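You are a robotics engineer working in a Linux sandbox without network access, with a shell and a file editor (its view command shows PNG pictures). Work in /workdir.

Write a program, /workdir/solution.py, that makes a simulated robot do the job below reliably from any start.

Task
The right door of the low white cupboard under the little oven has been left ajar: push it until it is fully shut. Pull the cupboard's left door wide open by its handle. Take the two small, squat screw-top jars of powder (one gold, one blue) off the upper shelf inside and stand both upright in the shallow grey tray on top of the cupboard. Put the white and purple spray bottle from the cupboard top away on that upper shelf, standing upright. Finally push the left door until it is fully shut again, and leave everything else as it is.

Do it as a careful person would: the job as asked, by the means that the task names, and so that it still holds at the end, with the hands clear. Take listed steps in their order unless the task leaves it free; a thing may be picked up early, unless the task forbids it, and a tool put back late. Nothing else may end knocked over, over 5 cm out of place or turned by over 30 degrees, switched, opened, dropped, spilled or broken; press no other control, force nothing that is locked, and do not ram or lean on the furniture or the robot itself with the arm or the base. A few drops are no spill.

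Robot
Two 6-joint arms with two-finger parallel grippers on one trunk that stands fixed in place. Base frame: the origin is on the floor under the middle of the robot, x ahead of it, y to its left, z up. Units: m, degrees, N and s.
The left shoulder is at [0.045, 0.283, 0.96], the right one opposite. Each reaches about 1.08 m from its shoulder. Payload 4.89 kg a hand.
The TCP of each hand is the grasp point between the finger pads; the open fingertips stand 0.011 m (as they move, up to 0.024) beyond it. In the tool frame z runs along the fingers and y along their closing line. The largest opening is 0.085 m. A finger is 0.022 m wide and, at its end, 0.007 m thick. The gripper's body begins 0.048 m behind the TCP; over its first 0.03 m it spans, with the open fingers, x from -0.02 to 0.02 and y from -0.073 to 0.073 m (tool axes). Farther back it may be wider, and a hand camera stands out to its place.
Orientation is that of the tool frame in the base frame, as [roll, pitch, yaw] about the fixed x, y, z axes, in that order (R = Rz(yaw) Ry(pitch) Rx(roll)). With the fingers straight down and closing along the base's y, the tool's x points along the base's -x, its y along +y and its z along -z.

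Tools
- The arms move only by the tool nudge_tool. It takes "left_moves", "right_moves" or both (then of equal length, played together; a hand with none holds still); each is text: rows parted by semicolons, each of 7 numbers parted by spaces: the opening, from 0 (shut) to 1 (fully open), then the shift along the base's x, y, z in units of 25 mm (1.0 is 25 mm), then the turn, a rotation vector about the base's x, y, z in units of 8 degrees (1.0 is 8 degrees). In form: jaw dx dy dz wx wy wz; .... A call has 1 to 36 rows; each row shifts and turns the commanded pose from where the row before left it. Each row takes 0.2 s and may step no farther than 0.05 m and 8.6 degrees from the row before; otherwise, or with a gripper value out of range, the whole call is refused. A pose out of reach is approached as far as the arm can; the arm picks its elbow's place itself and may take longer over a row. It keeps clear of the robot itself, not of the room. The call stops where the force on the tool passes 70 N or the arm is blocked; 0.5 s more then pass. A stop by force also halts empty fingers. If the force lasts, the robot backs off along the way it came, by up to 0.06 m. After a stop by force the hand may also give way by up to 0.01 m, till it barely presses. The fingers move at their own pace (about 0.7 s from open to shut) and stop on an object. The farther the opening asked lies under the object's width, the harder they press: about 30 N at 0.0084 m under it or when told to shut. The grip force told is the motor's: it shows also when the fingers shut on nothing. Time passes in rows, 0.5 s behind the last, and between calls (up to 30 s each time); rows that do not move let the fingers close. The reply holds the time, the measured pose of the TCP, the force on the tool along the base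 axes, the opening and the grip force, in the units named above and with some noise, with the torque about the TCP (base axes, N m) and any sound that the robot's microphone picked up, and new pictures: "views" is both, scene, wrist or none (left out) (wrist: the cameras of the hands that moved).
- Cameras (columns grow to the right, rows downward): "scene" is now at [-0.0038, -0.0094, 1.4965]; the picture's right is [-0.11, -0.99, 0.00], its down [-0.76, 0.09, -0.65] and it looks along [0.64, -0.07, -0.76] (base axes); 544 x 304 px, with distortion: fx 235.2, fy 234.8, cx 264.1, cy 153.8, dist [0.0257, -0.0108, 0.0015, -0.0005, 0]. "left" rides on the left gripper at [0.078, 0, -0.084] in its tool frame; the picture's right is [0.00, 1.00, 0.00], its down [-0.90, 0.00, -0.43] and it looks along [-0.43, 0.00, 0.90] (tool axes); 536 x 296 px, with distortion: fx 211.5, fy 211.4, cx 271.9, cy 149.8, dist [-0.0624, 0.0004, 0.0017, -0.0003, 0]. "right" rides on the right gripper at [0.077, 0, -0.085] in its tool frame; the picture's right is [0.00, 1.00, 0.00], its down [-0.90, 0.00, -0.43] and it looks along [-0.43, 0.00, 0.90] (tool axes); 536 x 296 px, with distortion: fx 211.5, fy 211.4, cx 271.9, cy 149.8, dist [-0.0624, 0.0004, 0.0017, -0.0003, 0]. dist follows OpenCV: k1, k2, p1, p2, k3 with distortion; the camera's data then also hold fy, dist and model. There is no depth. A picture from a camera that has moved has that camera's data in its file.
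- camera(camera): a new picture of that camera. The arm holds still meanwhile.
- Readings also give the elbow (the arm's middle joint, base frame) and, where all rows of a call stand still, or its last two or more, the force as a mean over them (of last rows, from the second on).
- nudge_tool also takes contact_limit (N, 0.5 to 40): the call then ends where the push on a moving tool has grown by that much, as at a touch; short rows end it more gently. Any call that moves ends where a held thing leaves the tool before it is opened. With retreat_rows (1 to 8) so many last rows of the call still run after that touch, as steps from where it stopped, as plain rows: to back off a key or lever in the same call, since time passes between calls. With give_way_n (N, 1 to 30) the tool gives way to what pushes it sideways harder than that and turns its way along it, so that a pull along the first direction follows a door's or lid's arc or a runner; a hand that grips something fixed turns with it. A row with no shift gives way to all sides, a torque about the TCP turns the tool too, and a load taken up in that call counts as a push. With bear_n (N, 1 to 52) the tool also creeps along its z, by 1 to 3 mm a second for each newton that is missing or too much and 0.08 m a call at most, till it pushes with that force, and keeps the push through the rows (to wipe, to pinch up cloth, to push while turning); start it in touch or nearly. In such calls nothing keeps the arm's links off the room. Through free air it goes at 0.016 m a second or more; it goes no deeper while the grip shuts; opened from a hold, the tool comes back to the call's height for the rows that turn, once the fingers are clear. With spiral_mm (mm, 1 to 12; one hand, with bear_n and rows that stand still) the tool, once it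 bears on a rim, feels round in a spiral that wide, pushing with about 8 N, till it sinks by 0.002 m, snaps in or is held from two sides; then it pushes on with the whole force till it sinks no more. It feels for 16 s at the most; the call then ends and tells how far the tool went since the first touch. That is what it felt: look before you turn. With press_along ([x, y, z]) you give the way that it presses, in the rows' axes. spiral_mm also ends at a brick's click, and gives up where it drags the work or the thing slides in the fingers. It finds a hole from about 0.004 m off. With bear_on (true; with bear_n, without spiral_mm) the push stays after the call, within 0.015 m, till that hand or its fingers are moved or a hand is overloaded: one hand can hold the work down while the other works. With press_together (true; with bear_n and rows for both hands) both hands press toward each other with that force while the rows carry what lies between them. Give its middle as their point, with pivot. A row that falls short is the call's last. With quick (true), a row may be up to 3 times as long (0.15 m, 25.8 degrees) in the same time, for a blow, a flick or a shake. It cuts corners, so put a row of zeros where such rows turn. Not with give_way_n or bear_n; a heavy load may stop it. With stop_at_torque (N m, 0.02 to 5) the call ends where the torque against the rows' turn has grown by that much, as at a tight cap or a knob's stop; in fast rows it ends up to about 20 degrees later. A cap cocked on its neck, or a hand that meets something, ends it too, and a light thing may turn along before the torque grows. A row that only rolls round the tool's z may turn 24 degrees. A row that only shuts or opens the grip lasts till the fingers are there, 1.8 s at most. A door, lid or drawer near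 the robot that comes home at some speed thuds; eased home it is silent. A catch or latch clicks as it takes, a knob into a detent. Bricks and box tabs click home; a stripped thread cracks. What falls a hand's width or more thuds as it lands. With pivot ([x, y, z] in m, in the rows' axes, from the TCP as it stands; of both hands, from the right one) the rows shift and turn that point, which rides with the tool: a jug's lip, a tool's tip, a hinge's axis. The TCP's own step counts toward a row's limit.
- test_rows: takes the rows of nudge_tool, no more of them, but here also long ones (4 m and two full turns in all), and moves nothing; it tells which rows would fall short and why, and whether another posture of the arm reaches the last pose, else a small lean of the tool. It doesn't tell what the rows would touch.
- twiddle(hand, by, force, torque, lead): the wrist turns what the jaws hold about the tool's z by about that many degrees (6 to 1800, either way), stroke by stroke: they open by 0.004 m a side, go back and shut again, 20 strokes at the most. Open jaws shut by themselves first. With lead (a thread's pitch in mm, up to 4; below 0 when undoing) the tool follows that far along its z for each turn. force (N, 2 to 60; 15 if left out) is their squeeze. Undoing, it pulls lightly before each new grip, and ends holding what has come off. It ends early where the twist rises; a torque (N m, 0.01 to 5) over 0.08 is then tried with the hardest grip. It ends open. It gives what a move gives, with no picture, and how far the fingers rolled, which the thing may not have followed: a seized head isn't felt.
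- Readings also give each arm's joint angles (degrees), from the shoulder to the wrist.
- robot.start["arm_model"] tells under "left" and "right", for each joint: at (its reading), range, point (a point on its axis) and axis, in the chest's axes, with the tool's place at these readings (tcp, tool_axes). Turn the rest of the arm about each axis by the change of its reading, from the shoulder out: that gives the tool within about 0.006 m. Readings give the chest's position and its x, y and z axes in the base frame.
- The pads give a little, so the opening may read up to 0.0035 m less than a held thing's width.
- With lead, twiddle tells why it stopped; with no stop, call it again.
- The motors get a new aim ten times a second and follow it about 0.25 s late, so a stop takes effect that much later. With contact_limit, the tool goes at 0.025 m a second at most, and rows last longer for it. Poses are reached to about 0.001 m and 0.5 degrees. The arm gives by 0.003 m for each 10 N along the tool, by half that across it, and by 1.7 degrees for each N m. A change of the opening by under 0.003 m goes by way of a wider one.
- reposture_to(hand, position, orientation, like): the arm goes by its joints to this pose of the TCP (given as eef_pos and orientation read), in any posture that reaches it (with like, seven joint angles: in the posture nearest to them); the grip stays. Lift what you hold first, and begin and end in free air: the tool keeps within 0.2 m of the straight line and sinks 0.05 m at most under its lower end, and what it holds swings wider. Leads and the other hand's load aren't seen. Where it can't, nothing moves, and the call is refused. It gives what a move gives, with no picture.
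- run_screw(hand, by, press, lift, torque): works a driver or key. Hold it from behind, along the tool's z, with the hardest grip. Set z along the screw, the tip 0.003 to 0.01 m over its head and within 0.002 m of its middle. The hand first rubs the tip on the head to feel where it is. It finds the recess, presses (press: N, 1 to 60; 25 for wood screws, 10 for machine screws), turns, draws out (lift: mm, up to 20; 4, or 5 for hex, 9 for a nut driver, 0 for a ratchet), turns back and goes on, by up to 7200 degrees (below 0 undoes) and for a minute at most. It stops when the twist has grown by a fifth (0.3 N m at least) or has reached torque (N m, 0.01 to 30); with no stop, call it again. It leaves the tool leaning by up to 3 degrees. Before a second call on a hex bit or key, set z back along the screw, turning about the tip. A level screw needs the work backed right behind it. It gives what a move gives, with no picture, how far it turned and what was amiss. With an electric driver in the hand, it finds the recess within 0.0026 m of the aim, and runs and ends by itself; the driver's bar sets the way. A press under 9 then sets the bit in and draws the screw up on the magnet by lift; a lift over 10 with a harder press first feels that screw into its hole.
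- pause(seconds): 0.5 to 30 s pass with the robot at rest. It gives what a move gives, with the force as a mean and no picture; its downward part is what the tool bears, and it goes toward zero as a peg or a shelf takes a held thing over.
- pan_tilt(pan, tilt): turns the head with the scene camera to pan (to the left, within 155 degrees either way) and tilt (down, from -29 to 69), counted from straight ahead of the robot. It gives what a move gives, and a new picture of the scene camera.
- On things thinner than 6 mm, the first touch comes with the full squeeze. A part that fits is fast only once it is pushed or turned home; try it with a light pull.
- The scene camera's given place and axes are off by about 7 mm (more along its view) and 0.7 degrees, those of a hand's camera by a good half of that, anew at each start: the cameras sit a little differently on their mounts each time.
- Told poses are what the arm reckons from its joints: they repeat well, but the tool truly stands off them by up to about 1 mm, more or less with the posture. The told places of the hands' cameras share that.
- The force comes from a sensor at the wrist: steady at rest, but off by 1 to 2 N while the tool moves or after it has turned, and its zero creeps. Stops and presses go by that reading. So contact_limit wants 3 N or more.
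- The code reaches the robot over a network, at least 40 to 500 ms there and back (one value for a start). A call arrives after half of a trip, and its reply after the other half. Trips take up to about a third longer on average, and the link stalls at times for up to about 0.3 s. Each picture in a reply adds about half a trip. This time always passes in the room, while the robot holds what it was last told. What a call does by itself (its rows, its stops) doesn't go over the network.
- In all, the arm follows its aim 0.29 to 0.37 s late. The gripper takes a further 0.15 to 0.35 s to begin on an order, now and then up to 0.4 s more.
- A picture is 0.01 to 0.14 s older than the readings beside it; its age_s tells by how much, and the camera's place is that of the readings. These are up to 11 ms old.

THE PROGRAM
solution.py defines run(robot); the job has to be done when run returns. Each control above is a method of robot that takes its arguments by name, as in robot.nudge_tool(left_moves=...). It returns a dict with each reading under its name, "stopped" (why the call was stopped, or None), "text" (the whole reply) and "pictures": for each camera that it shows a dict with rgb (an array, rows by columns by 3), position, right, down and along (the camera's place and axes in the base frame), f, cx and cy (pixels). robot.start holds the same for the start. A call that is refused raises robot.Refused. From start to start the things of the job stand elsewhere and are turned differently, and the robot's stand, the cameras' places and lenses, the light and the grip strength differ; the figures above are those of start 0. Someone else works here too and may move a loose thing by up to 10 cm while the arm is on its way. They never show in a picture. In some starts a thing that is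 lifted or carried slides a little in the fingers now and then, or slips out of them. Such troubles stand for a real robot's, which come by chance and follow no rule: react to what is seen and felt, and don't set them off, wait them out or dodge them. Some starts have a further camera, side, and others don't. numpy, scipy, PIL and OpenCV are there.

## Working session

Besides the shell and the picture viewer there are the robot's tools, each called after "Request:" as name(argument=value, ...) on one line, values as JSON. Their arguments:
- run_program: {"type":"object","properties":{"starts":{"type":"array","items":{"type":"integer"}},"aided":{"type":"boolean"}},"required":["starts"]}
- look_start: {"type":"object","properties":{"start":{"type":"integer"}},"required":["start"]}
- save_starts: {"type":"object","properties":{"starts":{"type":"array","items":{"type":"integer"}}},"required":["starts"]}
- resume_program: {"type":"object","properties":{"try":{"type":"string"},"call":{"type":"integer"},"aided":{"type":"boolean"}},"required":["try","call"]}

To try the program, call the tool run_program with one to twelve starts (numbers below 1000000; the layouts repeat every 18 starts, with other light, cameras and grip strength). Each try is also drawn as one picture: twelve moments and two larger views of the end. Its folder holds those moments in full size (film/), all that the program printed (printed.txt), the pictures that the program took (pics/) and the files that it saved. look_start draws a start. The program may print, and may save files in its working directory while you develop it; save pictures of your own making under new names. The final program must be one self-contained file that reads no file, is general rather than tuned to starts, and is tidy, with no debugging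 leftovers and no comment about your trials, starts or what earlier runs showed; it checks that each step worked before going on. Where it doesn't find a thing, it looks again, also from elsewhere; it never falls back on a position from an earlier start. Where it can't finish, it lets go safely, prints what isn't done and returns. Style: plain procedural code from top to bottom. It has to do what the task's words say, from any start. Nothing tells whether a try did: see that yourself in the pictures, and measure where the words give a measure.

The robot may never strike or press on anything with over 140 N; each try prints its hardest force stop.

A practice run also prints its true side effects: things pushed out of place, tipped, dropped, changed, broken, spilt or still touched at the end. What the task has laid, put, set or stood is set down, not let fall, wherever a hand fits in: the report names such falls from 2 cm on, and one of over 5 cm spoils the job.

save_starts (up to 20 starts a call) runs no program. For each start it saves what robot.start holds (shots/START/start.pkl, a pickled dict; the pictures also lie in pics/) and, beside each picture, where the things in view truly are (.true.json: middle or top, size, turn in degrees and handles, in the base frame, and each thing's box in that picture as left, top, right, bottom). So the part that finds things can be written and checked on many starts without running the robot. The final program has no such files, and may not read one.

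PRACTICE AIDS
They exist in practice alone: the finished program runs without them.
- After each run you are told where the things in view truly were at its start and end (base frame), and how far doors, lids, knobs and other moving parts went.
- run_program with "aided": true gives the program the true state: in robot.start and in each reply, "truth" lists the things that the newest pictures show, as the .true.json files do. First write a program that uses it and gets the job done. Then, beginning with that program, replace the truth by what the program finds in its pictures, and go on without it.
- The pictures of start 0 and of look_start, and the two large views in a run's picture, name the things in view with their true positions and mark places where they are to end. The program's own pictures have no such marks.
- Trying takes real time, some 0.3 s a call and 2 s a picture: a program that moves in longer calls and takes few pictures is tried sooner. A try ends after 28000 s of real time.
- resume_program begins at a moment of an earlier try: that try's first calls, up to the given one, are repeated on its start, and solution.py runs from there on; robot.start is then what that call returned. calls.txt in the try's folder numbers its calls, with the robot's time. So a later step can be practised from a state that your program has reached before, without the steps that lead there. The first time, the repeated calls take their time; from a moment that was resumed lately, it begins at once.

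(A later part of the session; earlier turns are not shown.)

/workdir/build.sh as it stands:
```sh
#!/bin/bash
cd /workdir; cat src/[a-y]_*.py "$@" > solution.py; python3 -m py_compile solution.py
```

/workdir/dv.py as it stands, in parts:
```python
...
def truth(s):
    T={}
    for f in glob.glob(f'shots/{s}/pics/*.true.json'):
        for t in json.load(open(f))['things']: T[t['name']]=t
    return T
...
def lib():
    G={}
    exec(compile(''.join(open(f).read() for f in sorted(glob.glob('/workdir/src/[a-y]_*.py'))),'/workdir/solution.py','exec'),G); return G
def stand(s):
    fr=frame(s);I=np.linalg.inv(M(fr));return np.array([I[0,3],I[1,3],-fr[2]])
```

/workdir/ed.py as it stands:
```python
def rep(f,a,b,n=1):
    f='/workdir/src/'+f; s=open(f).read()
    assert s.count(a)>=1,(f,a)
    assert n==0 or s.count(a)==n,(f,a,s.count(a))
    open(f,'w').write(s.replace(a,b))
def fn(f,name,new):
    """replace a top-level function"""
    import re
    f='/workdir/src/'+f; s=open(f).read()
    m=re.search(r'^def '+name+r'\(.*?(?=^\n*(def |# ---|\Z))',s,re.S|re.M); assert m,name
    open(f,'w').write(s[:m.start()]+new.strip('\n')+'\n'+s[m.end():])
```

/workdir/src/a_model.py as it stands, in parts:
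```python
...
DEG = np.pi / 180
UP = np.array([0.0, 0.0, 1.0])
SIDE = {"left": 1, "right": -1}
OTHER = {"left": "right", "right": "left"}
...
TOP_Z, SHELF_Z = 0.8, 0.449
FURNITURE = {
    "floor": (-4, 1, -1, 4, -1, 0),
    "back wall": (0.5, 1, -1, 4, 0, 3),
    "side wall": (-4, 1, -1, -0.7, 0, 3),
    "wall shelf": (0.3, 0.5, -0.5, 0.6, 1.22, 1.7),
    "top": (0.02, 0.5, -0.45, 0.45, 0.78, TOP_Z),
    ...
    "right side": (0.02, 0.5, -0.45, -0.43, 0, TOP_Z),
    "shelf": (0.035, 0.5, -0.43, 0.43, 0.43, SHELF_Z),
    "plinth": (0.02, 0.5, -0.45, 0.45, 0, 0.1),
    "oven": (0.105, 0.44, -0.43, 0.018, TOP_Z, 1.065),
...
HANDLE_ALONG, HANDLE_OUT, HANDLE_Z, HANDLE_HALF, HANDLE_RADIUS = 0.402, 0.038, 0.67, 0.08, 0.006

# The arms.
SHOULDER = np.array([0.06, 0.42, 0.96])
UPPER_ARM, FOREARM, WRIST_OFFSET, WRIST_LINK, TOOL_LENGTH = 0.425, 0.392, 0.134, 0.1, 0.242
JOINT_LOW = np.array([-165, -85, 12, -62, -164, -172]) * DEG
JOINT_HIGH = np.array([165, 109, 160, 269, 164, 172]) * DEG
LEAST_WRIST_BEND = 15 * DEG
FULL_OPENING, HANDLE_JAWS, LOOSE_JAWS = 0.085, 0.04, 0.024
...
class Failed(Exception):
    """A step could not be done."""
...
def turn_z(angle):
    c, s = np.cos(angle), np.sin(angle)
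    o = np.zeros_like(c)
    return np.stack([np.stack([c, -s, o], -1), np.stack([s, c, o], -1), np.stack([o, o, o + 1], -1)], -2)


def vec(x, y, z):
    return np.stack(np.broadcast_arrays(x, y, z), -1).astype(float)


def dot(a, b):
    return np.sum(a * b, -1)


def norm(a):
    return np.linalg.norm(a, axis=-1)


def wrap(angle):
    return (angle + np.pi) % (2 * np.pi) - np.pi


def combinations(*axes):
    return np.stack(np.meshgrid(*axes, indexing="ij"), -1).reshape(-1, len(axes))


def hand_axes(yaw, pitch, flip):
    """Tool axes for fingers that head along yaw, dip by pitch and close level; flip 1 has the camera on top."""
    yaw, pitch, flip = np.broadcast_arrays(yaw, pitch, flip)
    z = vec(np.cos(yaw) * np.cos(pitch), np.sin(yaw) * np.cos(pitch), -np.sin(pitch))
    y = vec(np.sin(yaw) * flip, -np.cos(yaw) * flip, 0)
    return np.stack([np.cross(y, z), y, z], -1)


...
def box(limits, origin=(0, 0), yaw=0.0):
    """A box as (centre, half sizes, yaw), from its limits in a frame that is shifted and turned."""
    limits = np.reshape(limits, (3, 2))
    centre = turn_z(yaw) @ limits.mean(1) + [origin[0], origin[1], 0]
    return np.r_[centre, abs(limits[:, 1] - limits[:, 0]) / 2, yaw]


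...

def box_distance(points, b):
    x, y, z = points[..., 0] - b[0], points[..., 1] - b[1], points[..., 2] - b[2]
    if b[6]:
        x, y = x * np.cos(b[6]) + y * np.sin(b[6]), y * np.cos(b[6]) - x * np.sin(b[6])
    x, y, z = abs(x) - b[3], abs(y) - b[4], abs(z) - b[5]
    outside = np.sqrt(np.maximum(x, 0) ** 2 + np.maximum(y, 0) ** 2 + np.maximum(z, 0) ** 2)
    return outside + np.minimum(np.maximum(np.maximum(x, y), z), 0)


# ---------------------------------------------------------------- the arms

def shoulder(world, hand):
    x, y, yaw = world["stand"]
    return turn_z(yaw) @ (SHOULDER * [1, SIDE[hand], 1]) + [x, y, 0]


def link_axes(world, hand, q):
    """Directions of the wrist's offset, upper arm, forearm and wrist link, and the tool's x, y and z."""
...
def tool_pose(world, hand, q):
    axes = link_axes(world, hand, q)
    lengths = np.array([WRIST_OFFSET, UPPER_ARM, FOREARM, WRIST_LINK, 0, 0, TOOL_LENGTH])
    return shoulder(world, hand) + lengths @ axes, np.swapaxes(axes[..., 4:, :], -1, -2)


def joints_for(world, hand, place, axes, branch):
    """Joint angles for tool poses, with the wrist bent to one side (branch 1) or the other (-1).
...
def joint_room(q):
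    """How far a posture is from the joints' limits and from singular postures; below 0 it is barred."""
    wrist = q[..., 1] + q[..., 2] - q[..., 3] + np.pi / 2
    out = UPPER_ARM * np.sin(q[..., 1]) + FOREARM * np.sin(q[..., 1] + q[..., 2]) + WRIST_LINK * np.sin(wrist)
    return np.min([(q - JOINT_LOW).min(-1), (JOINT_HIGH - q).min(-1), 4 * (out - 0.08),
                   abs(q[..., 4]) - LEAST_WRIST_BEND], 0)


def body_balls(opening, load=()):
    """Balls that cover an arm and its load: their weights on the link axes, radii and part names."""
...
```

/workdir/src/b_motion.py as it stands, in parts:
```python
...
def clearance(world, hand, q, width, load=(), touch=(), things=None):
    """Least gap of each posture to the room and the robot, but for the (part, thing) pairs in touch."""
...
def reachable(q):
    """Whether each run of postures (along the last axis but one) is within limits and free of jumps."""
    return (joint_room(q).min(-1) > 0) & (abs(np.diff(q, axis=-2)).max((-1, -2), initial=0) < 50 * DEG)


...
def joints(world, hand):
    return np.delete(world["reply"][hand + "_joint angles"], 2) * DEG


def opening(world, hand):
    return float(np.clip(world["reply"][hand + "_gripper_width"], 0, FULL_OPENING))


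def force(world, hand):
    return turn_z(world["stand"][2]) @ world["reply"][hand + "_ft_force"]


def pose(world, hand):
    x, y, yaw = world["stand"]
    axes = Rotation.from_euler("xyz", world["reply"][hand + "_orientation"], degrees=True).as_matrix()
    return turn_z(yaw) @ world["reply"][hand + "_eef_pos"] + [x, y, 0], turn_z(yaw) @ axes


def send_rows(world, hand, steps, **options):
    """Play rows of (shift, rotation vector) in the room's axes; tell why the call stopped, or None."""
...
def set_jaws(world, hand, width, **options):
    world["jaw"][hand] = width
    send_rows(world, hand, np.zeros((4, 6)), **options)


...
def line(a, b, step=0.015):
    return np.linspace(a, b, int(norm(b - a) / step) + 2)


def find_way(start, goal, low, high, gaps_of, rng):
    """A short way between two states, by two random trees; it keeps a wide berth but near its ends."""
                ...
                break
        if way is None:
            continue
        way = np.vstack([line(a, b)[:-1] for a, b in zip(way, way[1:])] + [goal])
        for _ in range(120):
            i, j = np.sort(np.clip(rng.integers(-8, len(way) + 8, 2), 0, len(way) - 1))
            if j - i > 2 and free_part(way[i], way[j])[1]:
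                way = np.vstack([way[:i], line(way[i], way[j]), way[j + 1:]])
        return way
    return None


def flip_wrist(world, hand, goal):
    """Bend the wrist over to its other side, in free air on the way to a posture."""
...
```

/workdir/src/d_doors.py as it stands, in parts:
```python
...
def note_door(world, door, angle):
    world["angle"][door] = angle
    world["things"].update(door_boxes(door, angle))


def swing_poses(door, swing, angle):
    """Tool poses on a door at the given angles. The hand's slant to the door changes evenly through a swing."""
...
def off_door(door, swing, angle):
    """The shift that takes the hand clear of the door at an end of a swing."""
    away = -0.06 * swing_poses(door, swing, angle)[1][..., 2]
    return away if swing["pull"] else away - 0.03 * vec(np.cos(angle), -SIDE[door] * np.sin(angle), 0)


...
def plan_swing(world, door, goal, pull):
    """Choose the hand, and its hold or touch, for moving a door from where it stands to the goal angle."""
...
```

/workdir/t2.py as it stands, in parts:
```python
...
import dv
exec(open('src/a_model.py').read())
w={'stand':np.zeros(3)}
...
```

View /workdir/runs/003_start0/film.png

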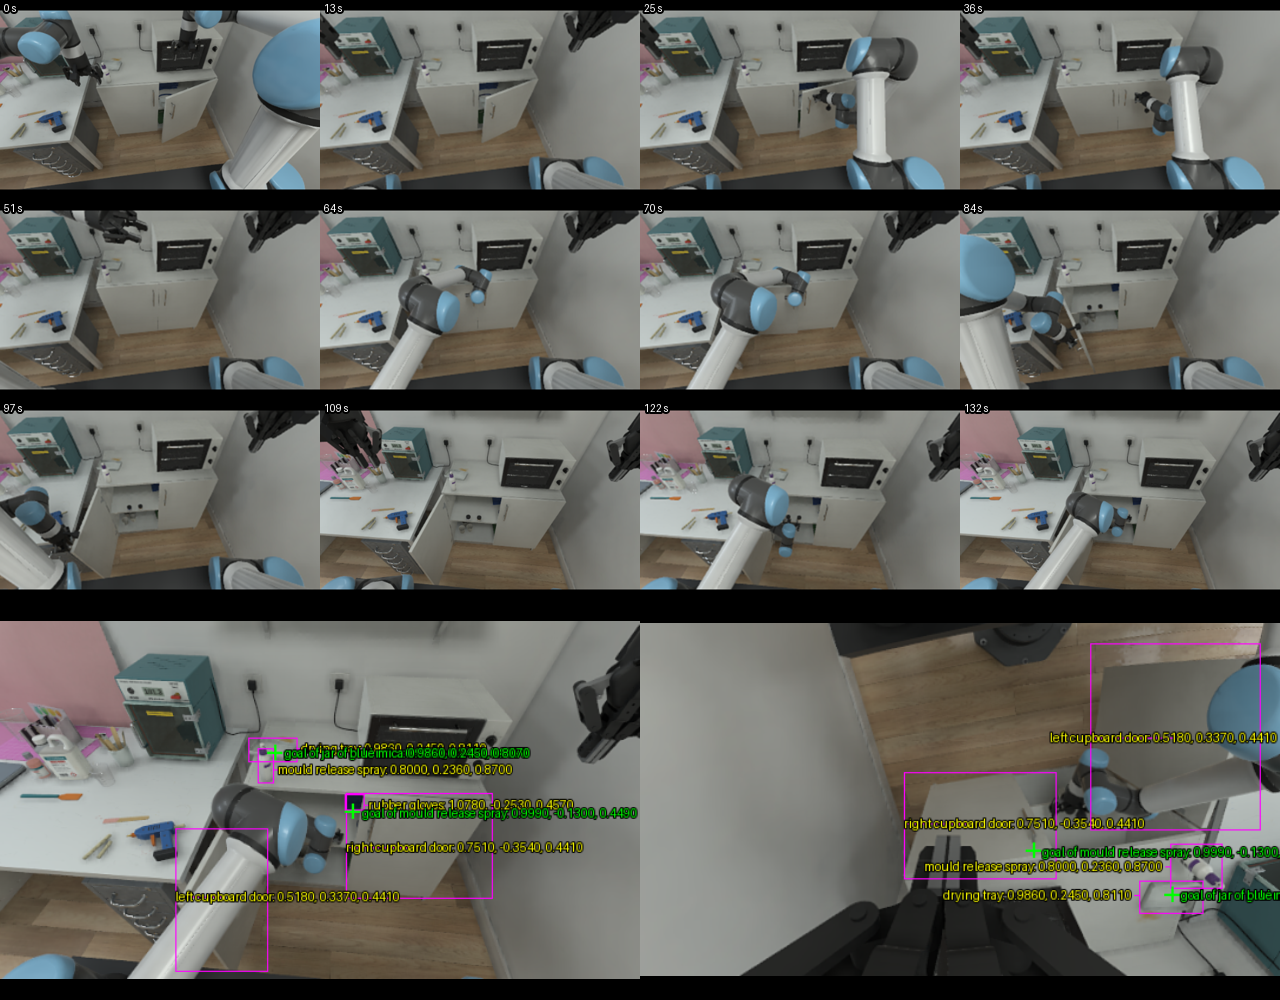

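View /workdir/v/a.png

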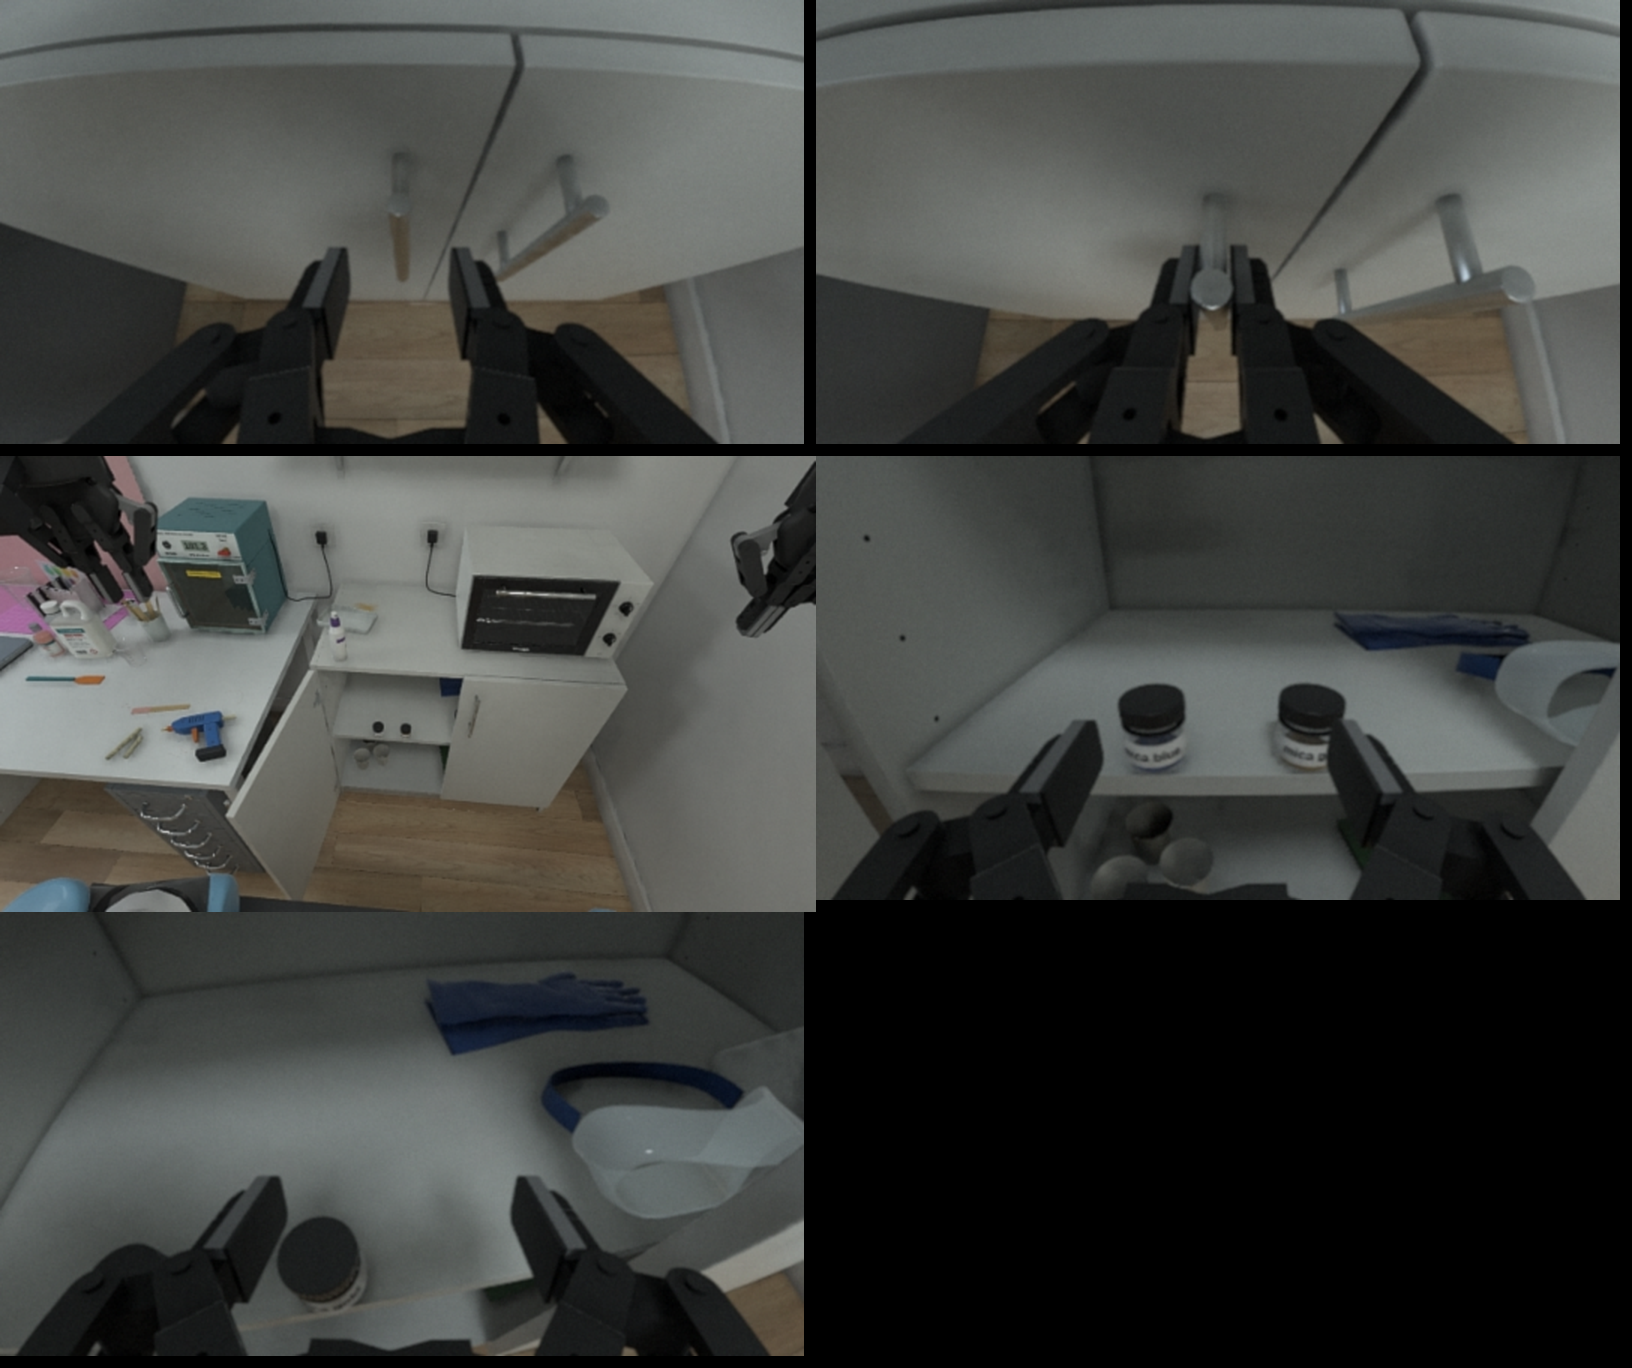

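```bash
cd /workdir
python3 - <<'E'
from ed import *
fn('b_motion.py','follow','''
def follow(world, hand, places, axes, pace=1.0, origin=None, **options):
    """Take the tool through the poses, easing in and out; tell why it stopped early, or None.

    The steps count from origin, or else from the pose that the tool is measured at.
    """
    here, here_axes = origin or pose(world, hand)
    places = np.vstack([here, places])
    turns = Rotation.from_matrix(np.concatenate([[here_axes], np.broadcast_to(axes, (len(places) - 1, 3, 3))]))
    q = joints_for(world, hand, places, turns.as_matrix(), np.sign(joints(world, hand)[4]))
    effort = np.max([norm(np.diff(places, axis=0)) / 0.045, (turns[1:] * turns[:-1].inv()).magnitude() / (8 * DEG),
                     abs(wrap(np.diff(q, axis=0))).max(1) / (9 * DEG)], 0) / pace
    marks = np.r_[0, np.cumsum(effort + 1e-6)]
    between = Slerp(marks, turns)
    cuts = np.linspace(0, marks[-1], int(marks[-1] / 32) + 2)
    for begin, end in zip(cuts, cuts[1:]):
        count = int(np.ceil(end - begin)) + 3
        ramp = np.minimum(np.minimum(np.arange(1, count + 1), np.arange(count, 0, -1)), 4)
        at = np.minimum(begin + (end - begin) * np.r_[0, np.cumsum(ramp)] / ramp.sum(), marks[-1])
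        shifts = np.diff([np.interp(at, marks, column) for column in places.T]).T
        rolls = (between(at[1:]) * between(at[:-1]).inv()).as_rotvec()
        stopped = send_rows(world, hand, np.hstack([shifts, rolls]), **options)
        if stopped:
            return stopped
    return None


def shift_tool(world, hand, shift, pace=0.4, **options):
    place, axes = pose(world, hand)
    return follow(world, hand, line(place, place + shift), axes, pace, **options)
''')
fn('b_motion.py','travel','''
def go_along(world, hand, postures):
    stopped = follow(world, hand, *tool_pose(world, hand, postures[1:]), 0.6 if world["load"][hand] else 1.0)
    if stopped or abs(joints(world, hand) - postures[-1]).max() > 10 * DEG:
        raise Failed(f"the {hand} arm did not arrive ({stopped})")


def travel(world, hand, goal):
    """Take an arm to a posture, round whatever is in the way."""
    if abs(joints(world, hand) - goal).max() < 0.5 * DEG:
        return
    if goal[4] * joints(world, hand)[4] < 0:
        flip_wrist(world, hand, goal)
    scale = np.array([0.8, 0.8, 0.6, 0.3, 0.25, 0.1])
    low, high = JOINT_LOW.copy(), JOINT_HIGH.copy()
    (low if goal[4] > 0 else high)[4] = np.sign(goal[4]) * LEAST_WRIST_BEND

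    def gaps_of(states):
        return clearance(world, hand, states / scale, opening(world, hand), world["load"][hand])

    way = find_way(joints(world, hand) * scale, goal * scale, low * scale, high * scale, gaps_of, world["rng"])
    go_along(world, hand, way / scale)


def carry(world, hand, goal):
    """Take a held thing to a posture, turning it only about the vertical."""
    start = joints(world, hand)
    (here, here_axes), (there, there_axes) = tool_pose(world, hand, start), tool_pose(world, hand, goal)
    lever = 0.25

    def postures(states):
        return joints_for(world, hand, states[:, :3], turn_z(states[:, 3] / lever) @ there_axes, np.sign(start[4]))

    def gaps_of(states):
        q = postures(states)
        jumps = np.r_[False, abs(np.diff(q, axis=0)).max(1, initial=0) > 25 * DEG]
        return np.where(jumps, -1, clearance(world, hand, q, opening(world, hand), world["load"][hand]))

    turn = Rotation.from_matrix(here_axes @ there_axes.T).as_rotvec()[2]
    way = find_way(np.r_[here, turn * lever], np.r_[there, 0], np.array([-0.5, -0.4, 0.45, -2 * lever]),
                   np.array([0.4, 0.8, 1.3, 2 * lever]), gaps_of, world["rng"])
    go_along(world, hand, postures(way))


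def park(world, hand):
    """Raise an arm out of the other's way and out of the head's view of the cupboard."""
    if hand not in world["rest"]:
        options = combinations(np.arange(-60, 31, 10), [-25], [70, 85], [0], [90], [0]) * DEG
        options[:, 3] = options[:, 1] + options[:, 2]
        weights, radii, _ = body_balls(FULL_OPENING)
        head = np.r_[world["stand"][:2], 1.5]
        sight = np.linspace(head, combinations([0, 0.4], [-0.3, 0, 0.25, 0.5], [0.45, 0.9]), 20).reshape(-1, 3)
        centres = shoulder(world, hand) + weights @ link_axes(world, hand, options)
        aside = (norm(centres[:, :, None] - sight) - radii[:, None]).min((1, 2))
        gap = clearance(world, hand, options, FULL_OPENING)
        score = np.minimum(aside, 0.15) + 10 * np.minimum(gap, 0.05) - 0.01 * abs(options[:, 0])
        world["rest"][hand] = options[np.argmax(score)]
    travel(world, hand, world["rest"][hand])
''')
rep('b_motion.py','''        return way
    return None''','''        return way
    raise Failed("the arm finds no free way")''')
rep('a_model.py',"[-165, -85, 12,","[-165, -60, 7,")
rep('a_model.py','''# The arms.''','''# The loose things. A hold is the height of the grasp over the foot, a pitch how far the fingers then dip.
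TRAY_LENGTH, TRAY_WIDTH, TRAY_HEIGHT, TRAY_FLOOR = 0.18, 0.11, 0.022, 0.002
KINDS = {
    "jar": {"radius": 0.021, "height": 0.0465, "cap": (0.0205, 0.0355, 0.0465), "hold": 0.029,
            "pitches": (26, 32, 38, 45, 55, 65, 75), "best pitch": 45},
    "bottle": {"radius": 0.022, "height": 0.162, "cap": (0.012, 0.122, 0.142), "hold": 0.072,
               "pitches": (4, 12, 20, 26, 32, 40), "best pitch": 16},
}

# The arms.''')
rep('a_model.py','''    "plinth":''','''    "goggles": (0.03, 0.25, -0.43, -0.01, SHELF_Z, 0.53),
    "gloves": (0.25, 0.42, -0.43, 0.04, SHELF_Z, 0.47),
    "plinth":''')
rep('a_model.py','"shelf": (0.035,','"shelf": (0.025,')
E
cat >> src/d_doors.py <<'E'

def reach_door(world, door, swing, width):
    """Bring the hand in front of the place where its swing begins."""
    hand = swing["hand"]
    place, axes = swing_poses(door, swing, swing["from"])
    park(world, OTHER[hand])
    set_jaws(world, hand, width)
    travel(world, hand, joints_for(world, hand, place + off_door(door, swing, swing["from"]), axes, swing["branch"]))
    return place, axes


def push_door(world, door):
    """Push a door home with the shut fingertips, and feel that it stands against the cupboard."""
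    swing = plan_swing(world, door, 0.0, False) or plan_swing(world, door, world["angle"][door] / 2, False)
    if swing is None:
        raise Failed(f"no hand can push the {door} door")
    hand, goal = swing["hand"], swing["to"]
    reach_door(world, door, swing, 0)
    last_bit = min(goal + 3 * DEG, swing["from"])
    stopped = follow(world, hand, *swing_poses(door, swing, np.linspace(swing["from"], last_bit, 40)), 0.2, contact_limit=15)
    if not stopped and goal == 0:
        stopped = follow(world, hand, *swing_poses(door, swing, np.linspace(last_bit, -2 * DEG, 6)), 0.05, contact_limit=8)
    angles = np.arange(-2, 110, 0.1) * DEG
    angle = angles[np.argmin(norm(swing_poses(door, swing, angles)[0] - pose(world, hand)[0]))]
    shut = bool(stopped) and angle < 1.2 * DEG
    note_door(world, door, 0.0 if shut else max(angle, 0.0))
    shift_tool(world, hand, off_door(door, swing, angle))
    return shut


def pull_door(world, door, swing):
    """Take a door by its handle and draw it along its arc, yielding to what pushes the hand off the arc."""
    hand = swing["hand"]
    place, axes = reach_door(world, door, swing, HANDLE_JAWS)
    held = not follow(world, hand, [place], axes, 0.3, contact_limit=8)
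    if held:
        set_jaws(world, hand, 0)
    angle = swing["from"]
    while held and angle < swing["to"]:
        angles = np.linspace(angle, min(angle + (15 if angle > swing["from"] else 5) * DEG, swing["to"]), 6)
        places, axes = swing_poses(door, swing, angles)
        push, along_arc = force(world, hand), vec(np.cos(angle), -SIDE[door] * np.sin(angle), 0)
        give = GIVE * (push - along_arc * dot(push, along_arc))
        held = HANDLE_RADIUS < opening(world, hand) < 3 * HANDLE_RADIUS
        held = held and not follow(world, hand, places[1:] + give, axes[1:], 0.3, (places[0], axes[0]))
        angle = angles[-1] if held else angle
    shift_tool(world, hand, GIVE * force(world, hand))
    set_jaws(world, hand, max(LOOSE_JAWS, opening(world, hand)))
    note_door(world, door, angle)
    shift_tool(world, hand, off_door(door, swing, angle), 0.25)

E
sed -i 's/^LEAST_WRIST_BEND = 15 \* DEG/LEAST_WRIST_BEND = 15 * DEG\nGIVE = 0.00015  # m for each N across the tool/' src/a_model.py
cat > src/e_things.py <<'E'

# ---------------------------------------------------------------- taking and setting down

def item_axes(item):
    """Axes of a jar or bottle: z from its foot to its top; x points down where it lies."""
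    if item["axis"][2] > 0.5:
        return np.eye(3)
    return np.stack([-UP, np.cross(item["axis"], -UP), item["axis"]], -1)


def note_loose_things(world):
    """Put the tray, the jars and the bottle among the things to keep clear of, as they were last seen."""
    things = {name: thing for name, thing in world["things"].items() if not name.startswith("loose")}
    if world["tray"] is not None:
        x, y = TRAY_LENGTH / 2, TRAY_WIDTH / 2
        for i, rim in enumerate([(-x, x, y - 0.005, y), (-x, x, -y, 0.005 - y), (x - 0.005, x, -y, y), (-x, 0.005 - x, -y, y)]):
            things[f"loose rim {i}"] = box(rim + (TOP_Z, TOP_Z + TRAY_HEIGHT), world["tray"], world["tray"][2])
    for item in world["items"]:
        radius, height = KINDS[item["kind"]]["radius"], KINDS[item["kind"]]["height"]
        z, axis = item["foot"][2], item["axis"]
        limits = ((-radius, radius, -radius, radius, z, z + height) if axis[2] > 0.5
                  else (0, height, -radius, radius, z - radius, z + radius))
        things[f"loose {id(item)}"] = box(limits, item["foot"], np.arctan2(axis[1], axis[0]))
    world["things"] = things


def load_balls(kind, pitch, flip):
    """Balls, in the tool's frame, that cover a held thing."""
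    radius, height, hold = (KINDS[kind][name] for name in ("radius", "height", "hold"))
    up = hand_axes(0.0, pitch, flip)[2]
    return [(*(up * (z - hold)), radius + 0.003) for z in np.linspace(0.018, height - 0.018, int(height / 0.03) + 1)]


def rate_moves(world, grip, places, axes, checks):
    """Postures and a score for runs of tool poses. A check is (which poses, opening, load, allowed touches)."""
    q = joints_for(world, grip["hand"], places, axes[..., None, :, :] + np.zeros(places.shape + (3,)), grip["branch"])
    gap = np.where(reachable(q), 0.035, -1.0)
    for which, width, load, touch in checks:
        kept = gap > 0
        gap[kept] = np.minimum(gap[kept], clearance(world, grip["hand"], q[kept][:, which], width, load, touch).min(1))
    score = 0.4 * gap + np.minimum(gap, 0.012) + 0.04 * np.minimum(joint_room(q).min(-1), 0.25)
    return q, np.where(gap > 0.002, score, -1.0)


def rate_picks(world, grip, item):
    """Ways to take a thing: postures before it, at it and with it lifted, for each heading of the hand."""
    frame = item_axes(item)
    yaws = np.arange(-180, 180, 6) * DEG if item["axis"][2] > 0.5 else np.arange(-18, 19, 6) * DEG
    axes = frame @ hand_axes(yaws, grip["pitch"], grip["flip"])
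    at = item["foot"] + KINDS[item["kind"]]["hold"] * item["axis"]
    places = at - np.array([APPROACH, APPROACH / 2, 0, 0])[:, None] * axes[:, None, :, 2] + np.outer([0, 0, 0, LIFT], UP)
    name = f"loose {id(item)}"
    touch = [("tip", "top"), ("tip", "shelf"), ("tip", name), ("finger", name), ("palm", name), ("load", name)]
    load = load_balls(item["kind"], grip["pitch"], grip["flip"])
    return rate_moves(world, grip, places, axes, [([0, 1, 2], grip["jaws"], (), touch), ([3], HELD_JAWS, load, touch)])


def rate_puts(world, grip, spots):
    """Ways to set a thing down: postures over, at and back from each spot, for each heading of the hand."""
    axes = hand_axes(np.arange(-120, 121, 6) * DEG, grip["pitch"], grip["flip"])
    offsets = np.outer([LIFT, 0, 0.015, 0.03], UP) - np.array([0, 0, APPROACH / 2, APPROACH])[:, None] * axes[:, None, :, 2]
    places = spots[:, None, None, :3] + KINDS[grip["kind"]]["hold"] * UP + offsets
    touch = [("tip", "top"), ("tip", "shelf")]
    load = load_balls(grip["kind"], grip["pitch"], grip["flip"])
    q, score = rate_moves(world, grip, places, axes, [([1, 2, 3], RELEASE_JAWS, (), touch), ([0], HELD_JAWS, load, ())])
    return q, np.where(score > 0, score + spots[:, None, 3], -1.0)


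def leave_room(world, hand, spots, score):
    """Rate each spot also by the best one that it leaves, nearer the arm, for a second thing."""
    far = norm(spots[:, :3] - shoulder(world, hand))
    apart = norm(spots[:, None, :3] - spots[:, :3])
    second = np.where((apart > 0.05) & (far < far[:, None] + 0.015), score.max(1) + 0.6 * (np.minimum(apart, 0.075) - 0.075), -1)
    return np.where(score > 0, (score + np.maximum(second.max(1), 0)[:, None]) / 2, -1.0)


def plan_grip(world, item, spots, more):
    """Choose a hand and a grip that both take a thing and set it down at one of the spots."""
    kind = KINDS[item["kind"]]
    plans = []
    for hand in SIDE:
        for branch, flip, pitch in combinations([1, -1], [1, -1], kind["pitches"]):
            if item["kind"] == "bottle" and flip > 0 and pitch > 26:
                continue  # the camera would meet the spray button
            grip = {"kind": item["kind"], "hand": hand, "branch": branch, "flip": flip, "pitch": pitch * DEG, "jaws": 0.075}
            picks, pick_score = rate_picks(world, grip, item)
            if pick_score.max() < 0:
                continue
            puts, put_score = rate_puts(world, grip, spots)
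            put_score = (leave_room(world, hand, spots, put_score) if more else put_score).ravel()
            change = abs(picks[:, None, 3] - puts[..., 0, :].reshape(-1, 6))
            score = (pick_score[:, None] + put_score - 0.002 * change[..., 4:].sum(-1) + 0.005 * flip
                     - 0.0002 * abs(pitch - kind["best pitch"]) - (change[..., 5] > np.pi) * item["axis"][2])
            pick, put = np.unravel_index(np.argmax(score), score.shape)
            plans.append((score[pick, put], {**grip, "postures": picks[pick], "info": (pick_score[pick], put_score[put], spots[put // 41])}))
    score, grip = max(plans, key=lambda plan: plan[0], default=(-1, None))
    return grip if score > -0.5 else None


def tray_spots(world):
    """Places for a jar in the tray, as (x, y, z, liking)."""
    local = combinations(np.linspace(-0.052, 0.052, 9), [-0.014, 0, 0.014], [0])
    room = np.minimum(TRAY_LENGTH / 2 - abs(local[:, 0]), TRAY_WIDTH / 2 - abs(local[:, 1]))
    x, y, yaw = world["tray"]
    return free_spots(world, local @ turn_z(yaw).T + [x, y, TOP_Z + TRAY_FLOOR], 0.7 * np.minimum(room, 0.05))


def shelf_spots(world):
    """Places for the bottle on the shelf, well behind the door."""
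    places = combinations([0.075, 0.1, 0.125], np.linspace(0.1, 0.34, 5), [SHELF_Z])
    return free_spots(world, places, 0.3 * np.minimum(places[:, 0], 0.11))


def free_spots(world, places, liking):
    apart = np.min([norm(places - item["foot"]) for item in world["items"]] + [np.full(len(places), 0.07)], 0)
    return np.c_[places, liking + 0.3 * apart][apart > 0.048]

E
sed -i 's/^FULL_OPENING, HANDLE_JAWS, LOOSE_JAWS = .*/FULL_OPENING, HANDLE_JAWS, LOOSE_JAWS, HELD_JAWS, RELEASE_JAWS = 0.085, 0.04, 0.024, 0.043, 0.06\nAPPROACH, LIFT = 0.08, 0.06/' src/a_model.py
cat > t3.py <<'E'
from dv import *
import dv,time
globals().update(lib())
for s in range(18):
    d=pickle.load(open(f'shots/{s}/start.pkl','rb'));T=truth(s);st=dv.stand(s)
    w={'stand':st,'reply':d,'things':{n:box(l) for n,l in FURNITURE.items()},'angle':{},'load':{'left':(),'right':()},'rng':np.random.default_rng(0)}
    for h in SIDE: d[h+'_joint angles']=[-10,-30,0,70,40,90,0]
    R=lambda c:turn_z(st[2])@c+[st[0],st[1],0]
    note_door(w,'left',95*DEG);note_door(w,'right',0*DEG)
    w['tray']=np.r_[R(T['drying tray']['centre'])[:2],T['drying tray']['yaw']*DEG+st[2]]
    w['items']=[{'kind':'jar','foot':np.array([.05,y,.449]),'axis':UP} for y in(.16,.26)]+[{'kind':'bottle','foot':R(T['mould release spray']['centre'])-.07*UP,'axis':UP}]
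    for i,it in enumerate(w['items']):
        note_loose_things(w);t=time.time()
        g=plan_grip(w,it,tray_spots(w) if i<2 else shelf_spots(w),i==0)
        print(s,i,g and (g['hand'],int(g['branch']),int(g['flip']),round(g['pitch']/DEG),(g['postures'][2]/DEG).round(),np.r_[g['info']].round(3)),round(time.time()-t,1))
        if g: it['foot']=g['info'][2][:3]
E
python3 t3.py | sed 's/array//g; s/  */ /g'
```

```text
0 0 ('left', 1, 1, 65, ([ 23., 87., 57., 163., 106., -141.]), ([0.029, 0.078, 0.235, 0.337, 0.802, 0.056])) 2.2
0 1 ('left', 1, -1, 55, ([ 20., 87., 63., 172., 119., 51.]), ([0.034, 0.077, 0.253, 0.414, 0.802, 0.056])) 1.2
0 2 ('left', -1, 1, 12, ([ 11., 40., 92., 29., -112., 5.]), ([0.036, 0.087, 0.1 , 0.16 , 0.449, 0.051])) 1.5
1 0 ('left', 1, -1, 45, ([ 15., 93., 59., 190., 117., 30.]), ([0.033, 0.057, 0.326, 0.29 , 0.802, 0.056])) 0.7
1 1 None 0.4
1 2 ('left', -1, 1, 12, ([ 4., 54., 66., 17., -94., 1.]), ([0.035, 0.09 , 0.125, 0.1 , 0.449, 0.054])) 0.8
2 0 ('left', 1, 1, 55, ([ -42., 83., 83., 192., 114., -141.]), ([0.034, 0.079, 0.174, 0.207, 0.802, 0.056])) 3.4
2 1 ('left', 1, 1, 45, ([ -50., 88., 83., 209., 115., -152.]), ([0.033, 0.077, 0.13 , 0.142, 0.802, 0.056])) 1.7
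2 2 ('left', -1, 1, 12, ([-64., 46., 81., 25., -77., -3.]), ([0.035, 0.09 , 0.125, 0.16 , 0.449, 0.054])) 1.2
3 0 ('right', 1, 1, 45, ([ 9., 92., 59., 175., 129., -126.]), ([0.023, 0.038, 0.281, 0.155, 0.802, 0.056])) 0.8
3 1 None 0.4
3 2 ('right', -1, 1, 12, ([ 14., 67., 39., 4., -91., 0.]), ([0.035, 0.087, 0.1 , 0.1 , 0.449, 0.051])) 0.8
4 0 ('left', -1, 1, 38, ([ 4., 84., 57., 12., -103., 10.]), ([0.03 , 0.075, 0.161, 0.089, 0.802, 0.056])) 2.7
4 1 ('left', 1, 1, 55, ([ -2., 86., 71., 190., 106., -157.]), ([0.034, 0.075, 0.109, 0.146, 0.802, 0.056])) 1.5
4 2 ('left', -1, 1, 12, ([ -7., 55., 62., 15., -100., 2.]), ([0.035, 0.09 , 0.125, 0.22 , 0.449, 0.054])) 1.0
5 0 ('left', 1, 1, 55, ([ 8., 83., 86., 198., 110., -148.]), ([0.034, 0.079, 0.266, 0.204, 0.802, 0.056])) 2.7
5 1 ('left', 1, 1, 55, ([ -0., 82., 87., 197., 113., -144.]), ([0.034, 0.079, 0.288, 0.279, 0.802, 0.056])) 1.3
5 2 ('left', -1, 1, 12, ([ -12., 49., 75., 22., -102., 2.]), ([0.035, 0.09 , 0.125, 0.22 , 0.449, 0.054])) 1.4
6 0 ('left', 1, -1, 45, ([ 23., 97., 47., 178., 121., 37.]), ([0.031, 0.066, 0.267, 0.241, 0.802, 0.056])) 1.1
6 1 ('left', 1, -1, 55, ([ 15., 89., 57., 170., 117., 46.]), ([0.034, 0.065, 0.239, 0.284, 0.802, 0.042])) 0.5
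6 2 ('left', -1, 1, 12, ([ 13., 51., 72., 19., -114., 5.]), ([0.036, 0.089, 0.125, 0.22 , 0.449, 0.054])) 1.2
7 0 ('left', 1, 1, 55, ([ 23., 94., 41., 152., 121., -120.]), ([0.034, 0.079, 0.174, 0.267, 0.802, 0.056])) 2.8
7 1 ('left', 1, 1, 45, ([ 15., 93., 59., 190., 117., -150.]), ([0.033, 0.075, 0.112, 0.285, 0.802, 0.054])) 1.2
7 2 ('left', -1, 1, 12, ([ -7., 52., 69., 18., -72., -4.]), ([0.035, 0.088, 0.125, 0.16 , 0.449, 0.054])) 1.0
8 0 ('left', 1, 1, 65, ([ 25., 84., 67., 170., 107., -140.]), ([0.029, 0.078, 0.234, 0.147, 0.802, 0.056])) 3.7
8 1 ('right', 1, 1, 55, ([ 36., 95., 44., 166., 113., -143.]), ([0.033, 0.077, 0.181, 0.185, 0.802, 0.054])) 1.7
8 2 ('left', -1, 1, 12, ([ 16., 41., 90., 28., -117., 6.]), ([0.036, 0.087, 0.1 , 0.22 , 0.449, 0.051])) 2.0
9 0 None 0.9
9 1 None 0.7
9 2 ('left', -1, 1, 12, ([ -1., 41., 90., 29., -95., 1.]), ([0.036, 0.079, 0.1 , 0.1 , 0.449, 0.051])) 0.8
10 0 ('right', 1, 1, 45, ([ 1., 95., 55., 189., 66., 154.]), ([0.033, 0.072, 0.183, 0.157, 0.802, 0.056])) 1.3
10 1 None 0.5
10 2 None 0.1
11 0 ('left', 1, 1, 55, ([ 30., 87., 58., 158., 123., -112.]), ([0.034, 0.079, 0.155, 0.222, 0.802, 0.056])) 4.7
11 1 ('right', 1, 1, 55, ([ 36., 95., 44., 166., 113., -143.]), ([0.033, 0.078, 0.092, 0.238, 0.802, 0.054])) 2.2
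11 2 ('left', -1, 1, 12, ([ 13., 38., 98., 31., -120., 7.]), ([0.036, 0.087, 0.1 , 0.22 , 0.449, 0.051])) 2.4
12 0 ('left', 1, 1, 45, ([ 40., 93., 46., 147., 134., -101.]), ([0.033, 0.078, 0.131, 0.283, 0.802, 0.056])) 6.6
12 1 ('right', 1, 1, 55, ([ 34., 86., 66., 172., 119., -127.]), ([0.034, 0.079, 0.057, 0.258, 0.802, 0.056])) 2.9
12 2 ('right', 1, 1, 26, ([ 46., 63., 68., 186., 130., -156.]), ([0.034, 0.088, 0.125, 0.16 , 0.449, 0.054])) 2.5
13 0 ('left', 1, -1, 45, ([ 25., 93., 59., 185., 122., 39.]), ([0.033, 0.064, 0.317, 0.336, 0.802, 0.056])) 1.4
13 1 ('left', 1, -1, 45, ([ 16., 90., 69., 197., 117., 31.]), ([0.033, 0.062, 0.266, 0.348, 0.802, 0.042])) 0.6
13 2 ('left', -1, 1, 12, ([ 9., 42., 88., 28., -110., 4.]), ([0.036, 0.088, 0.125, 0.22 , 0.449, 0.054])) 1.5
14 0 ('left', 1, 1, 45, ([ 23., 97., 47., 178., 121., -143.]), ([0.031, 0.062, 0.223, 0.22 , 0.802, 0.056])) 1.5
14 1 ('left', 1, 1, 45, ([ 17., 94., 54., 179., 125., -136.]), ([0.033, 0.063, 0.188, 0.181, 0.802, 0.042])) 0.6
14 2 ('left', -1, 1, 12, ([ 7., 44., 86., 26., -114., 6.]), ([0.036, 0.089, 0.125, 0.22 , 0.449, 0.054])) 1.1
15 0 ('left', 1, 1, 45, ([ 10., 96., 51., 187., 114., -154.]), ([0.032, 0.076, 0.243, 0.19 , 0.802, 0.056])) 1.3
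15 1 ('left', 1, 1, 55, ([ 3., 91., 56., 175., 111., -146.]), ([0.034, 0.079, 0.175, 0.153, 0.802, 0.056])) 0.9
15 2 ('left', 1, -1, 40, ([ -7., 78., 27., 155., 90., -0.]), ([0.036, 0.087, 0.1 , 0.16 , 0.449, 0.051])) 0.4
16 0 None 1.1
16 1 None 0.9
16 2 ('right', 1, 1, 26, ([ 45., 77., 36., 161., 139., -146.]), ([0.036, 0.08 , 0.1 , 0.1 , 0.449, 0.051])) 1.7
17 0 ('left', 1, 1, 38, ([ 25., 97., 57., 197., 122., -150.]), ([0.031, 0.035, 0.218, 0.135, 0.802, 0.056])) 1.8
17 1 None 0.7
17 2 ('left', -1, 1, 12, ([ 9., 41., 90., 29., -104., 3.]), ([0.036, 0.087, 0.1 , 0.1 , 0.449, 0.051])) 1.4
```

```bash
cd /workdir; python3 - <<'E'
from ed import *
fn('a_model.py','box','''
def box(limits, origin=(0, 0), yaw=0.0, rounding=0.0):
    """A box as (centre, half sizes, yaw, radius of its upright edges), from its limits in a moved frame."""
    limits = np.reshape(limits, (3, 2))
    centre = turn_z(yaw) @ limits.mean(1) + [origin[0], origin[1], 0]
    return np.r_[centre, abs(limits[:, 1] - limits[:, 0]) / 2, yaw, rounding]
''')
fn('a_model.py','box_distance','''
def box_distance(points, b):
    def beyond(u, v):
        return np.sqrt(np.maximum(u, 0) ** 2 + np.maximum(v, 0) ** 2) + np.minimum(np.maximum(u, v), 0)

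    x, y, z = points[..., 0] - b[0], points[..., 1] - b[1], points[..., 2] - b[2]
    if b[6]:
        x, y = x * np.cos(b[6]) + y * np.sin(b[6]), y * np.cos(b[6]) - x * np.sin(b[6])
    return beyond(beyond(abs(x) - b[3] + b[7], abs(y) - b[4] + b[7]) - b[7], abs(z) - b[5])
''')
fn('e_things.py','note_loose_things','''
def item_box(item):
    radius, height = KINDS[item["kind"]]["radius"], KINDS[item["kind"]]["height"]
    foot, axis = item["foot"], item["axis"]
    if axis[2] > 0.5:
        return box((-radius, radius, -radius, radius, foot[2], foot[2] + height), foot, rounding=radius)
    return box((0, height, -radius, radius, foot[2] - radius, foot[2] + radius), foot, np.arctan2(axis[1], axis[0]))


def note_loose_things(world):
    """Put the tray, the jars and the bottle among the things to keep clear of, as they were last seen."""
    things = {name: thing for name, thing in world["things"].items() if not name.startswith("loose")}
    x, y = TRAY_LENGTH / 2, TRAY_WIDTH / 2
    for i, rim in enumerate([(-x, x, y - 0.004, y), (-x, x, -y, 0.004 - y), (x - 0.004, x, -y, y), (-x, 0.004 - x, -y, y)]):
        things[f"loose rim {i}"] = box(rim + (TOP_Z, TOP_Z + TRAY_HEIGHT), world["tray"], world["tray"][2])
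    world["things"] = {**things, **{f"loose {id(item)}": item_box(item) for item in world["items"]}}
''')
fn('e_things.py','leave_room','''
def leave_room(world, hand, spots, puts, score):
    """Rate each spot for a jar also by the best way that it leaves for setting down another."""
    weights, radii, parts = body_balls(RELEASE_JAWS)
    low = np.isin(parts, ["tip", "finger", "palm"])
    centres = shoulder(world, hand) + weights[low] @ link_axes(world, hand, puts[score > 0][:, 1])
    others, second = spots[np.nonzero(score > 0)[0], :3], []
    for spot in spots[:, :3]:
        gap = (box_distance(centres, item_box({"kind": "jar", "foot": spot, "axis": UP})) - radii[low]).min(1)
        gap = np.minimum(gap, norm(others - spot) - 2 * KINDS["jar"]["radius"])
        second.append((score[score > 0] + 1.2 * np.minimum(gap - 0.018, 0))[gap > 0.005].max(initial=0))
    return np.where(score > 0, (score + np.array(second)[:, None]) / 2, -1.0)
''')
rep('e_things.py','leave_room(world, hand, spots, put_score)','leave_room(world, hand, spots, puts, put_score)')
rep('e_things.py','np.linspace(-0.052, 0.052, 9)','np.linspace(-0.052, 0.052, 11)')
s=open('t3.py').read()
s=s.replace("for s in range(18):","for s,nb in [(s,nb) for s in (1,3,6,9,10,13,14,16,17) for nb in (0,1)]:").replace("    for i,it in enumerate(w['items']):","    if nb: w['items'].pop()\n    for i,it in enumerate(w['items'][:2]):").replace("print(s,i,","print(s,'nobottle'*nb,i,").replace("(g['postures'][2]/DEG).round(),","")
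open('t3.py','w').write(s)
E
python3 t3.py | sed 's/array//g; s/  */ /g'
```

```text
1 0 ('left', 1, -1, 45, ([0.033, 0.058, 0.326, 0.29 , 0.802, 0.056])) 0.9
1 1 ('left', 1, -1, 45, ([0.033, 0.058, 0.273, 0.284, 0.802, 0.043])) 0.4
1 nobottle 0 ('left', 1, 1, 38, ([0.03 , 0.062, 0.326, 0.29 , 0.802, 0.056])) 0.9
1 nobottle 1 ('left', 1, 1, 45, ([0.033, 0.064, 0.278, 0.271, 0.802, 0.042])) 0.4
3 0 ('right', 1, 1, 45, ([0.027, 0.038, 0.278, 0.155, 0.802, 0.055])) 1.0
3 1 None 0.4
3 nobottle 0 ('right', 1, 1, 45, ([0.027, 0.038, 0.278, 0.155, 0.802, 0.055])) 1.0
3 nobottle 1 None 0.4
6 0 ('left', 1, -1, 45, ([0.032, 0.069, 0.267, 0.241, 0.802, 0.056])) 1.4
6 1 ('left', 1, -1, 55, ([0.034, 0.066, 0.239, 0.284, 0.802, 0.042])) 0.5
6 nobottle 0 ('left', 1, 1, 45, ([0.032, 0.076, 0.278, 0.223, 0.802, 0.056])) 1.5
6 nobottle 1 ('left', 1, -1, 45, ([0.033, 0.075, 0.244, 0.275, 0.802, 0.053])) 0.8
9 0 ('left', 1, 1, 32, ([0.025, 0.028, 0.244, 0.284, 0.802, 0.05 ])) 1.2
9 1 None 0.5
9 nobottle 0 ('left', 1, 1, 45, ([0.032, 0.069, 0.298, 0.278, 0.802, 0.056])) 1.2
9 nobottle 1 ('left', 1, 1, 45, ([0.033, 0.06 , 0.244, 0.284, 0.802, 0.045])) 0.6
10 0 ('right', 1, -1, 45, ([0.032, 0.079, 0.21 , 0.093, 0.802, 0.056])) 1.7
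10 1 ('right', 1, 1, 55, ([0.032, 0.078, 0.182, 0.16 , 0.802, 0.055])) 0.7
10 nobottle 0 ('right', 1, -1, 45, ([0.032, 0.079, 0.21 , 0.093, 0.802, 0.056])) 1.7
10 nobottle 1 ('right', 1, 1, 55, ([0.032, 0.078, 0.182, 0.16 , 0.802, 0.055])) 0.7
13 0 ('left', 1, -1, 45, ([0.033, 0.068, 0.317, 0.336, 0.802, 0.056])) 1.7
13 1 ('left', 1, -1, 45, ([0.033, 0.063, 0.266, 0.348, 0.802, 0.042])) 0.6
13 nobottle 0 ('left', 1, 1, 45, ([0.033, 0.075, 0.337, 0.332, 0.802, 0.056])) 1.8
13 nobottle 1 ('left', 1, 1, 55, ([0.034, 0.074, 0.276, 0.346, 0.802, 0.053])) 1.0
14 0 ('left', 1, 1, 38, ([0.028, 0.07 , 0.237, 0.235, 0.802, 0.056])) 1.9
14 1 ('left', 1, 1, 45, ([0.033, 0.074, 0.195, 0.189, 0.802, 0.053])) 0.8
14 nobottle 0 ('left', 1, 1, 45, ([0.032, 0.078, 0.244, 0.243, 0.802, 0.056])) 2.0
14 nobottle 1 ('left', 1, 1, 45, ([0.033, 0.077, 0.195, 0.189, 0.802, 0.055])) 1.0
16 0 ('left', 1, 1, 32, ([0.027, 0.029, 0.332, 0.209, 0.802, 0.05 ])) 1.3
16 1 None 0.8
16 nobottle 0 ('left', 1, 1, 45, ([0.033, 0.066, 0.341, 0.186, 0.802, 0.055])) 1.4
16 nobottle 1 ('left', 1, -1, 45, ([0.033, 0.08 , 0.356, 0.257, 0.802, 0.056])) 0.8
17 0 ('left', 1, 1, 45, ([0.033, 0.036, 0.216, 0.135, 0.802, 0.055])) 2.3
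17 1 None 0.8
17 nobottle 0 ('left', 1, 1, 45, ([0.033, 0.077, 0.278, 0.142, 0.802, 0.056])) 2.4
17 nobottle 1 ('left', 1, 1, 55, ([0.034, 0.076, 0.216, 0.135, 0.802, 0.053])) 1.0
```

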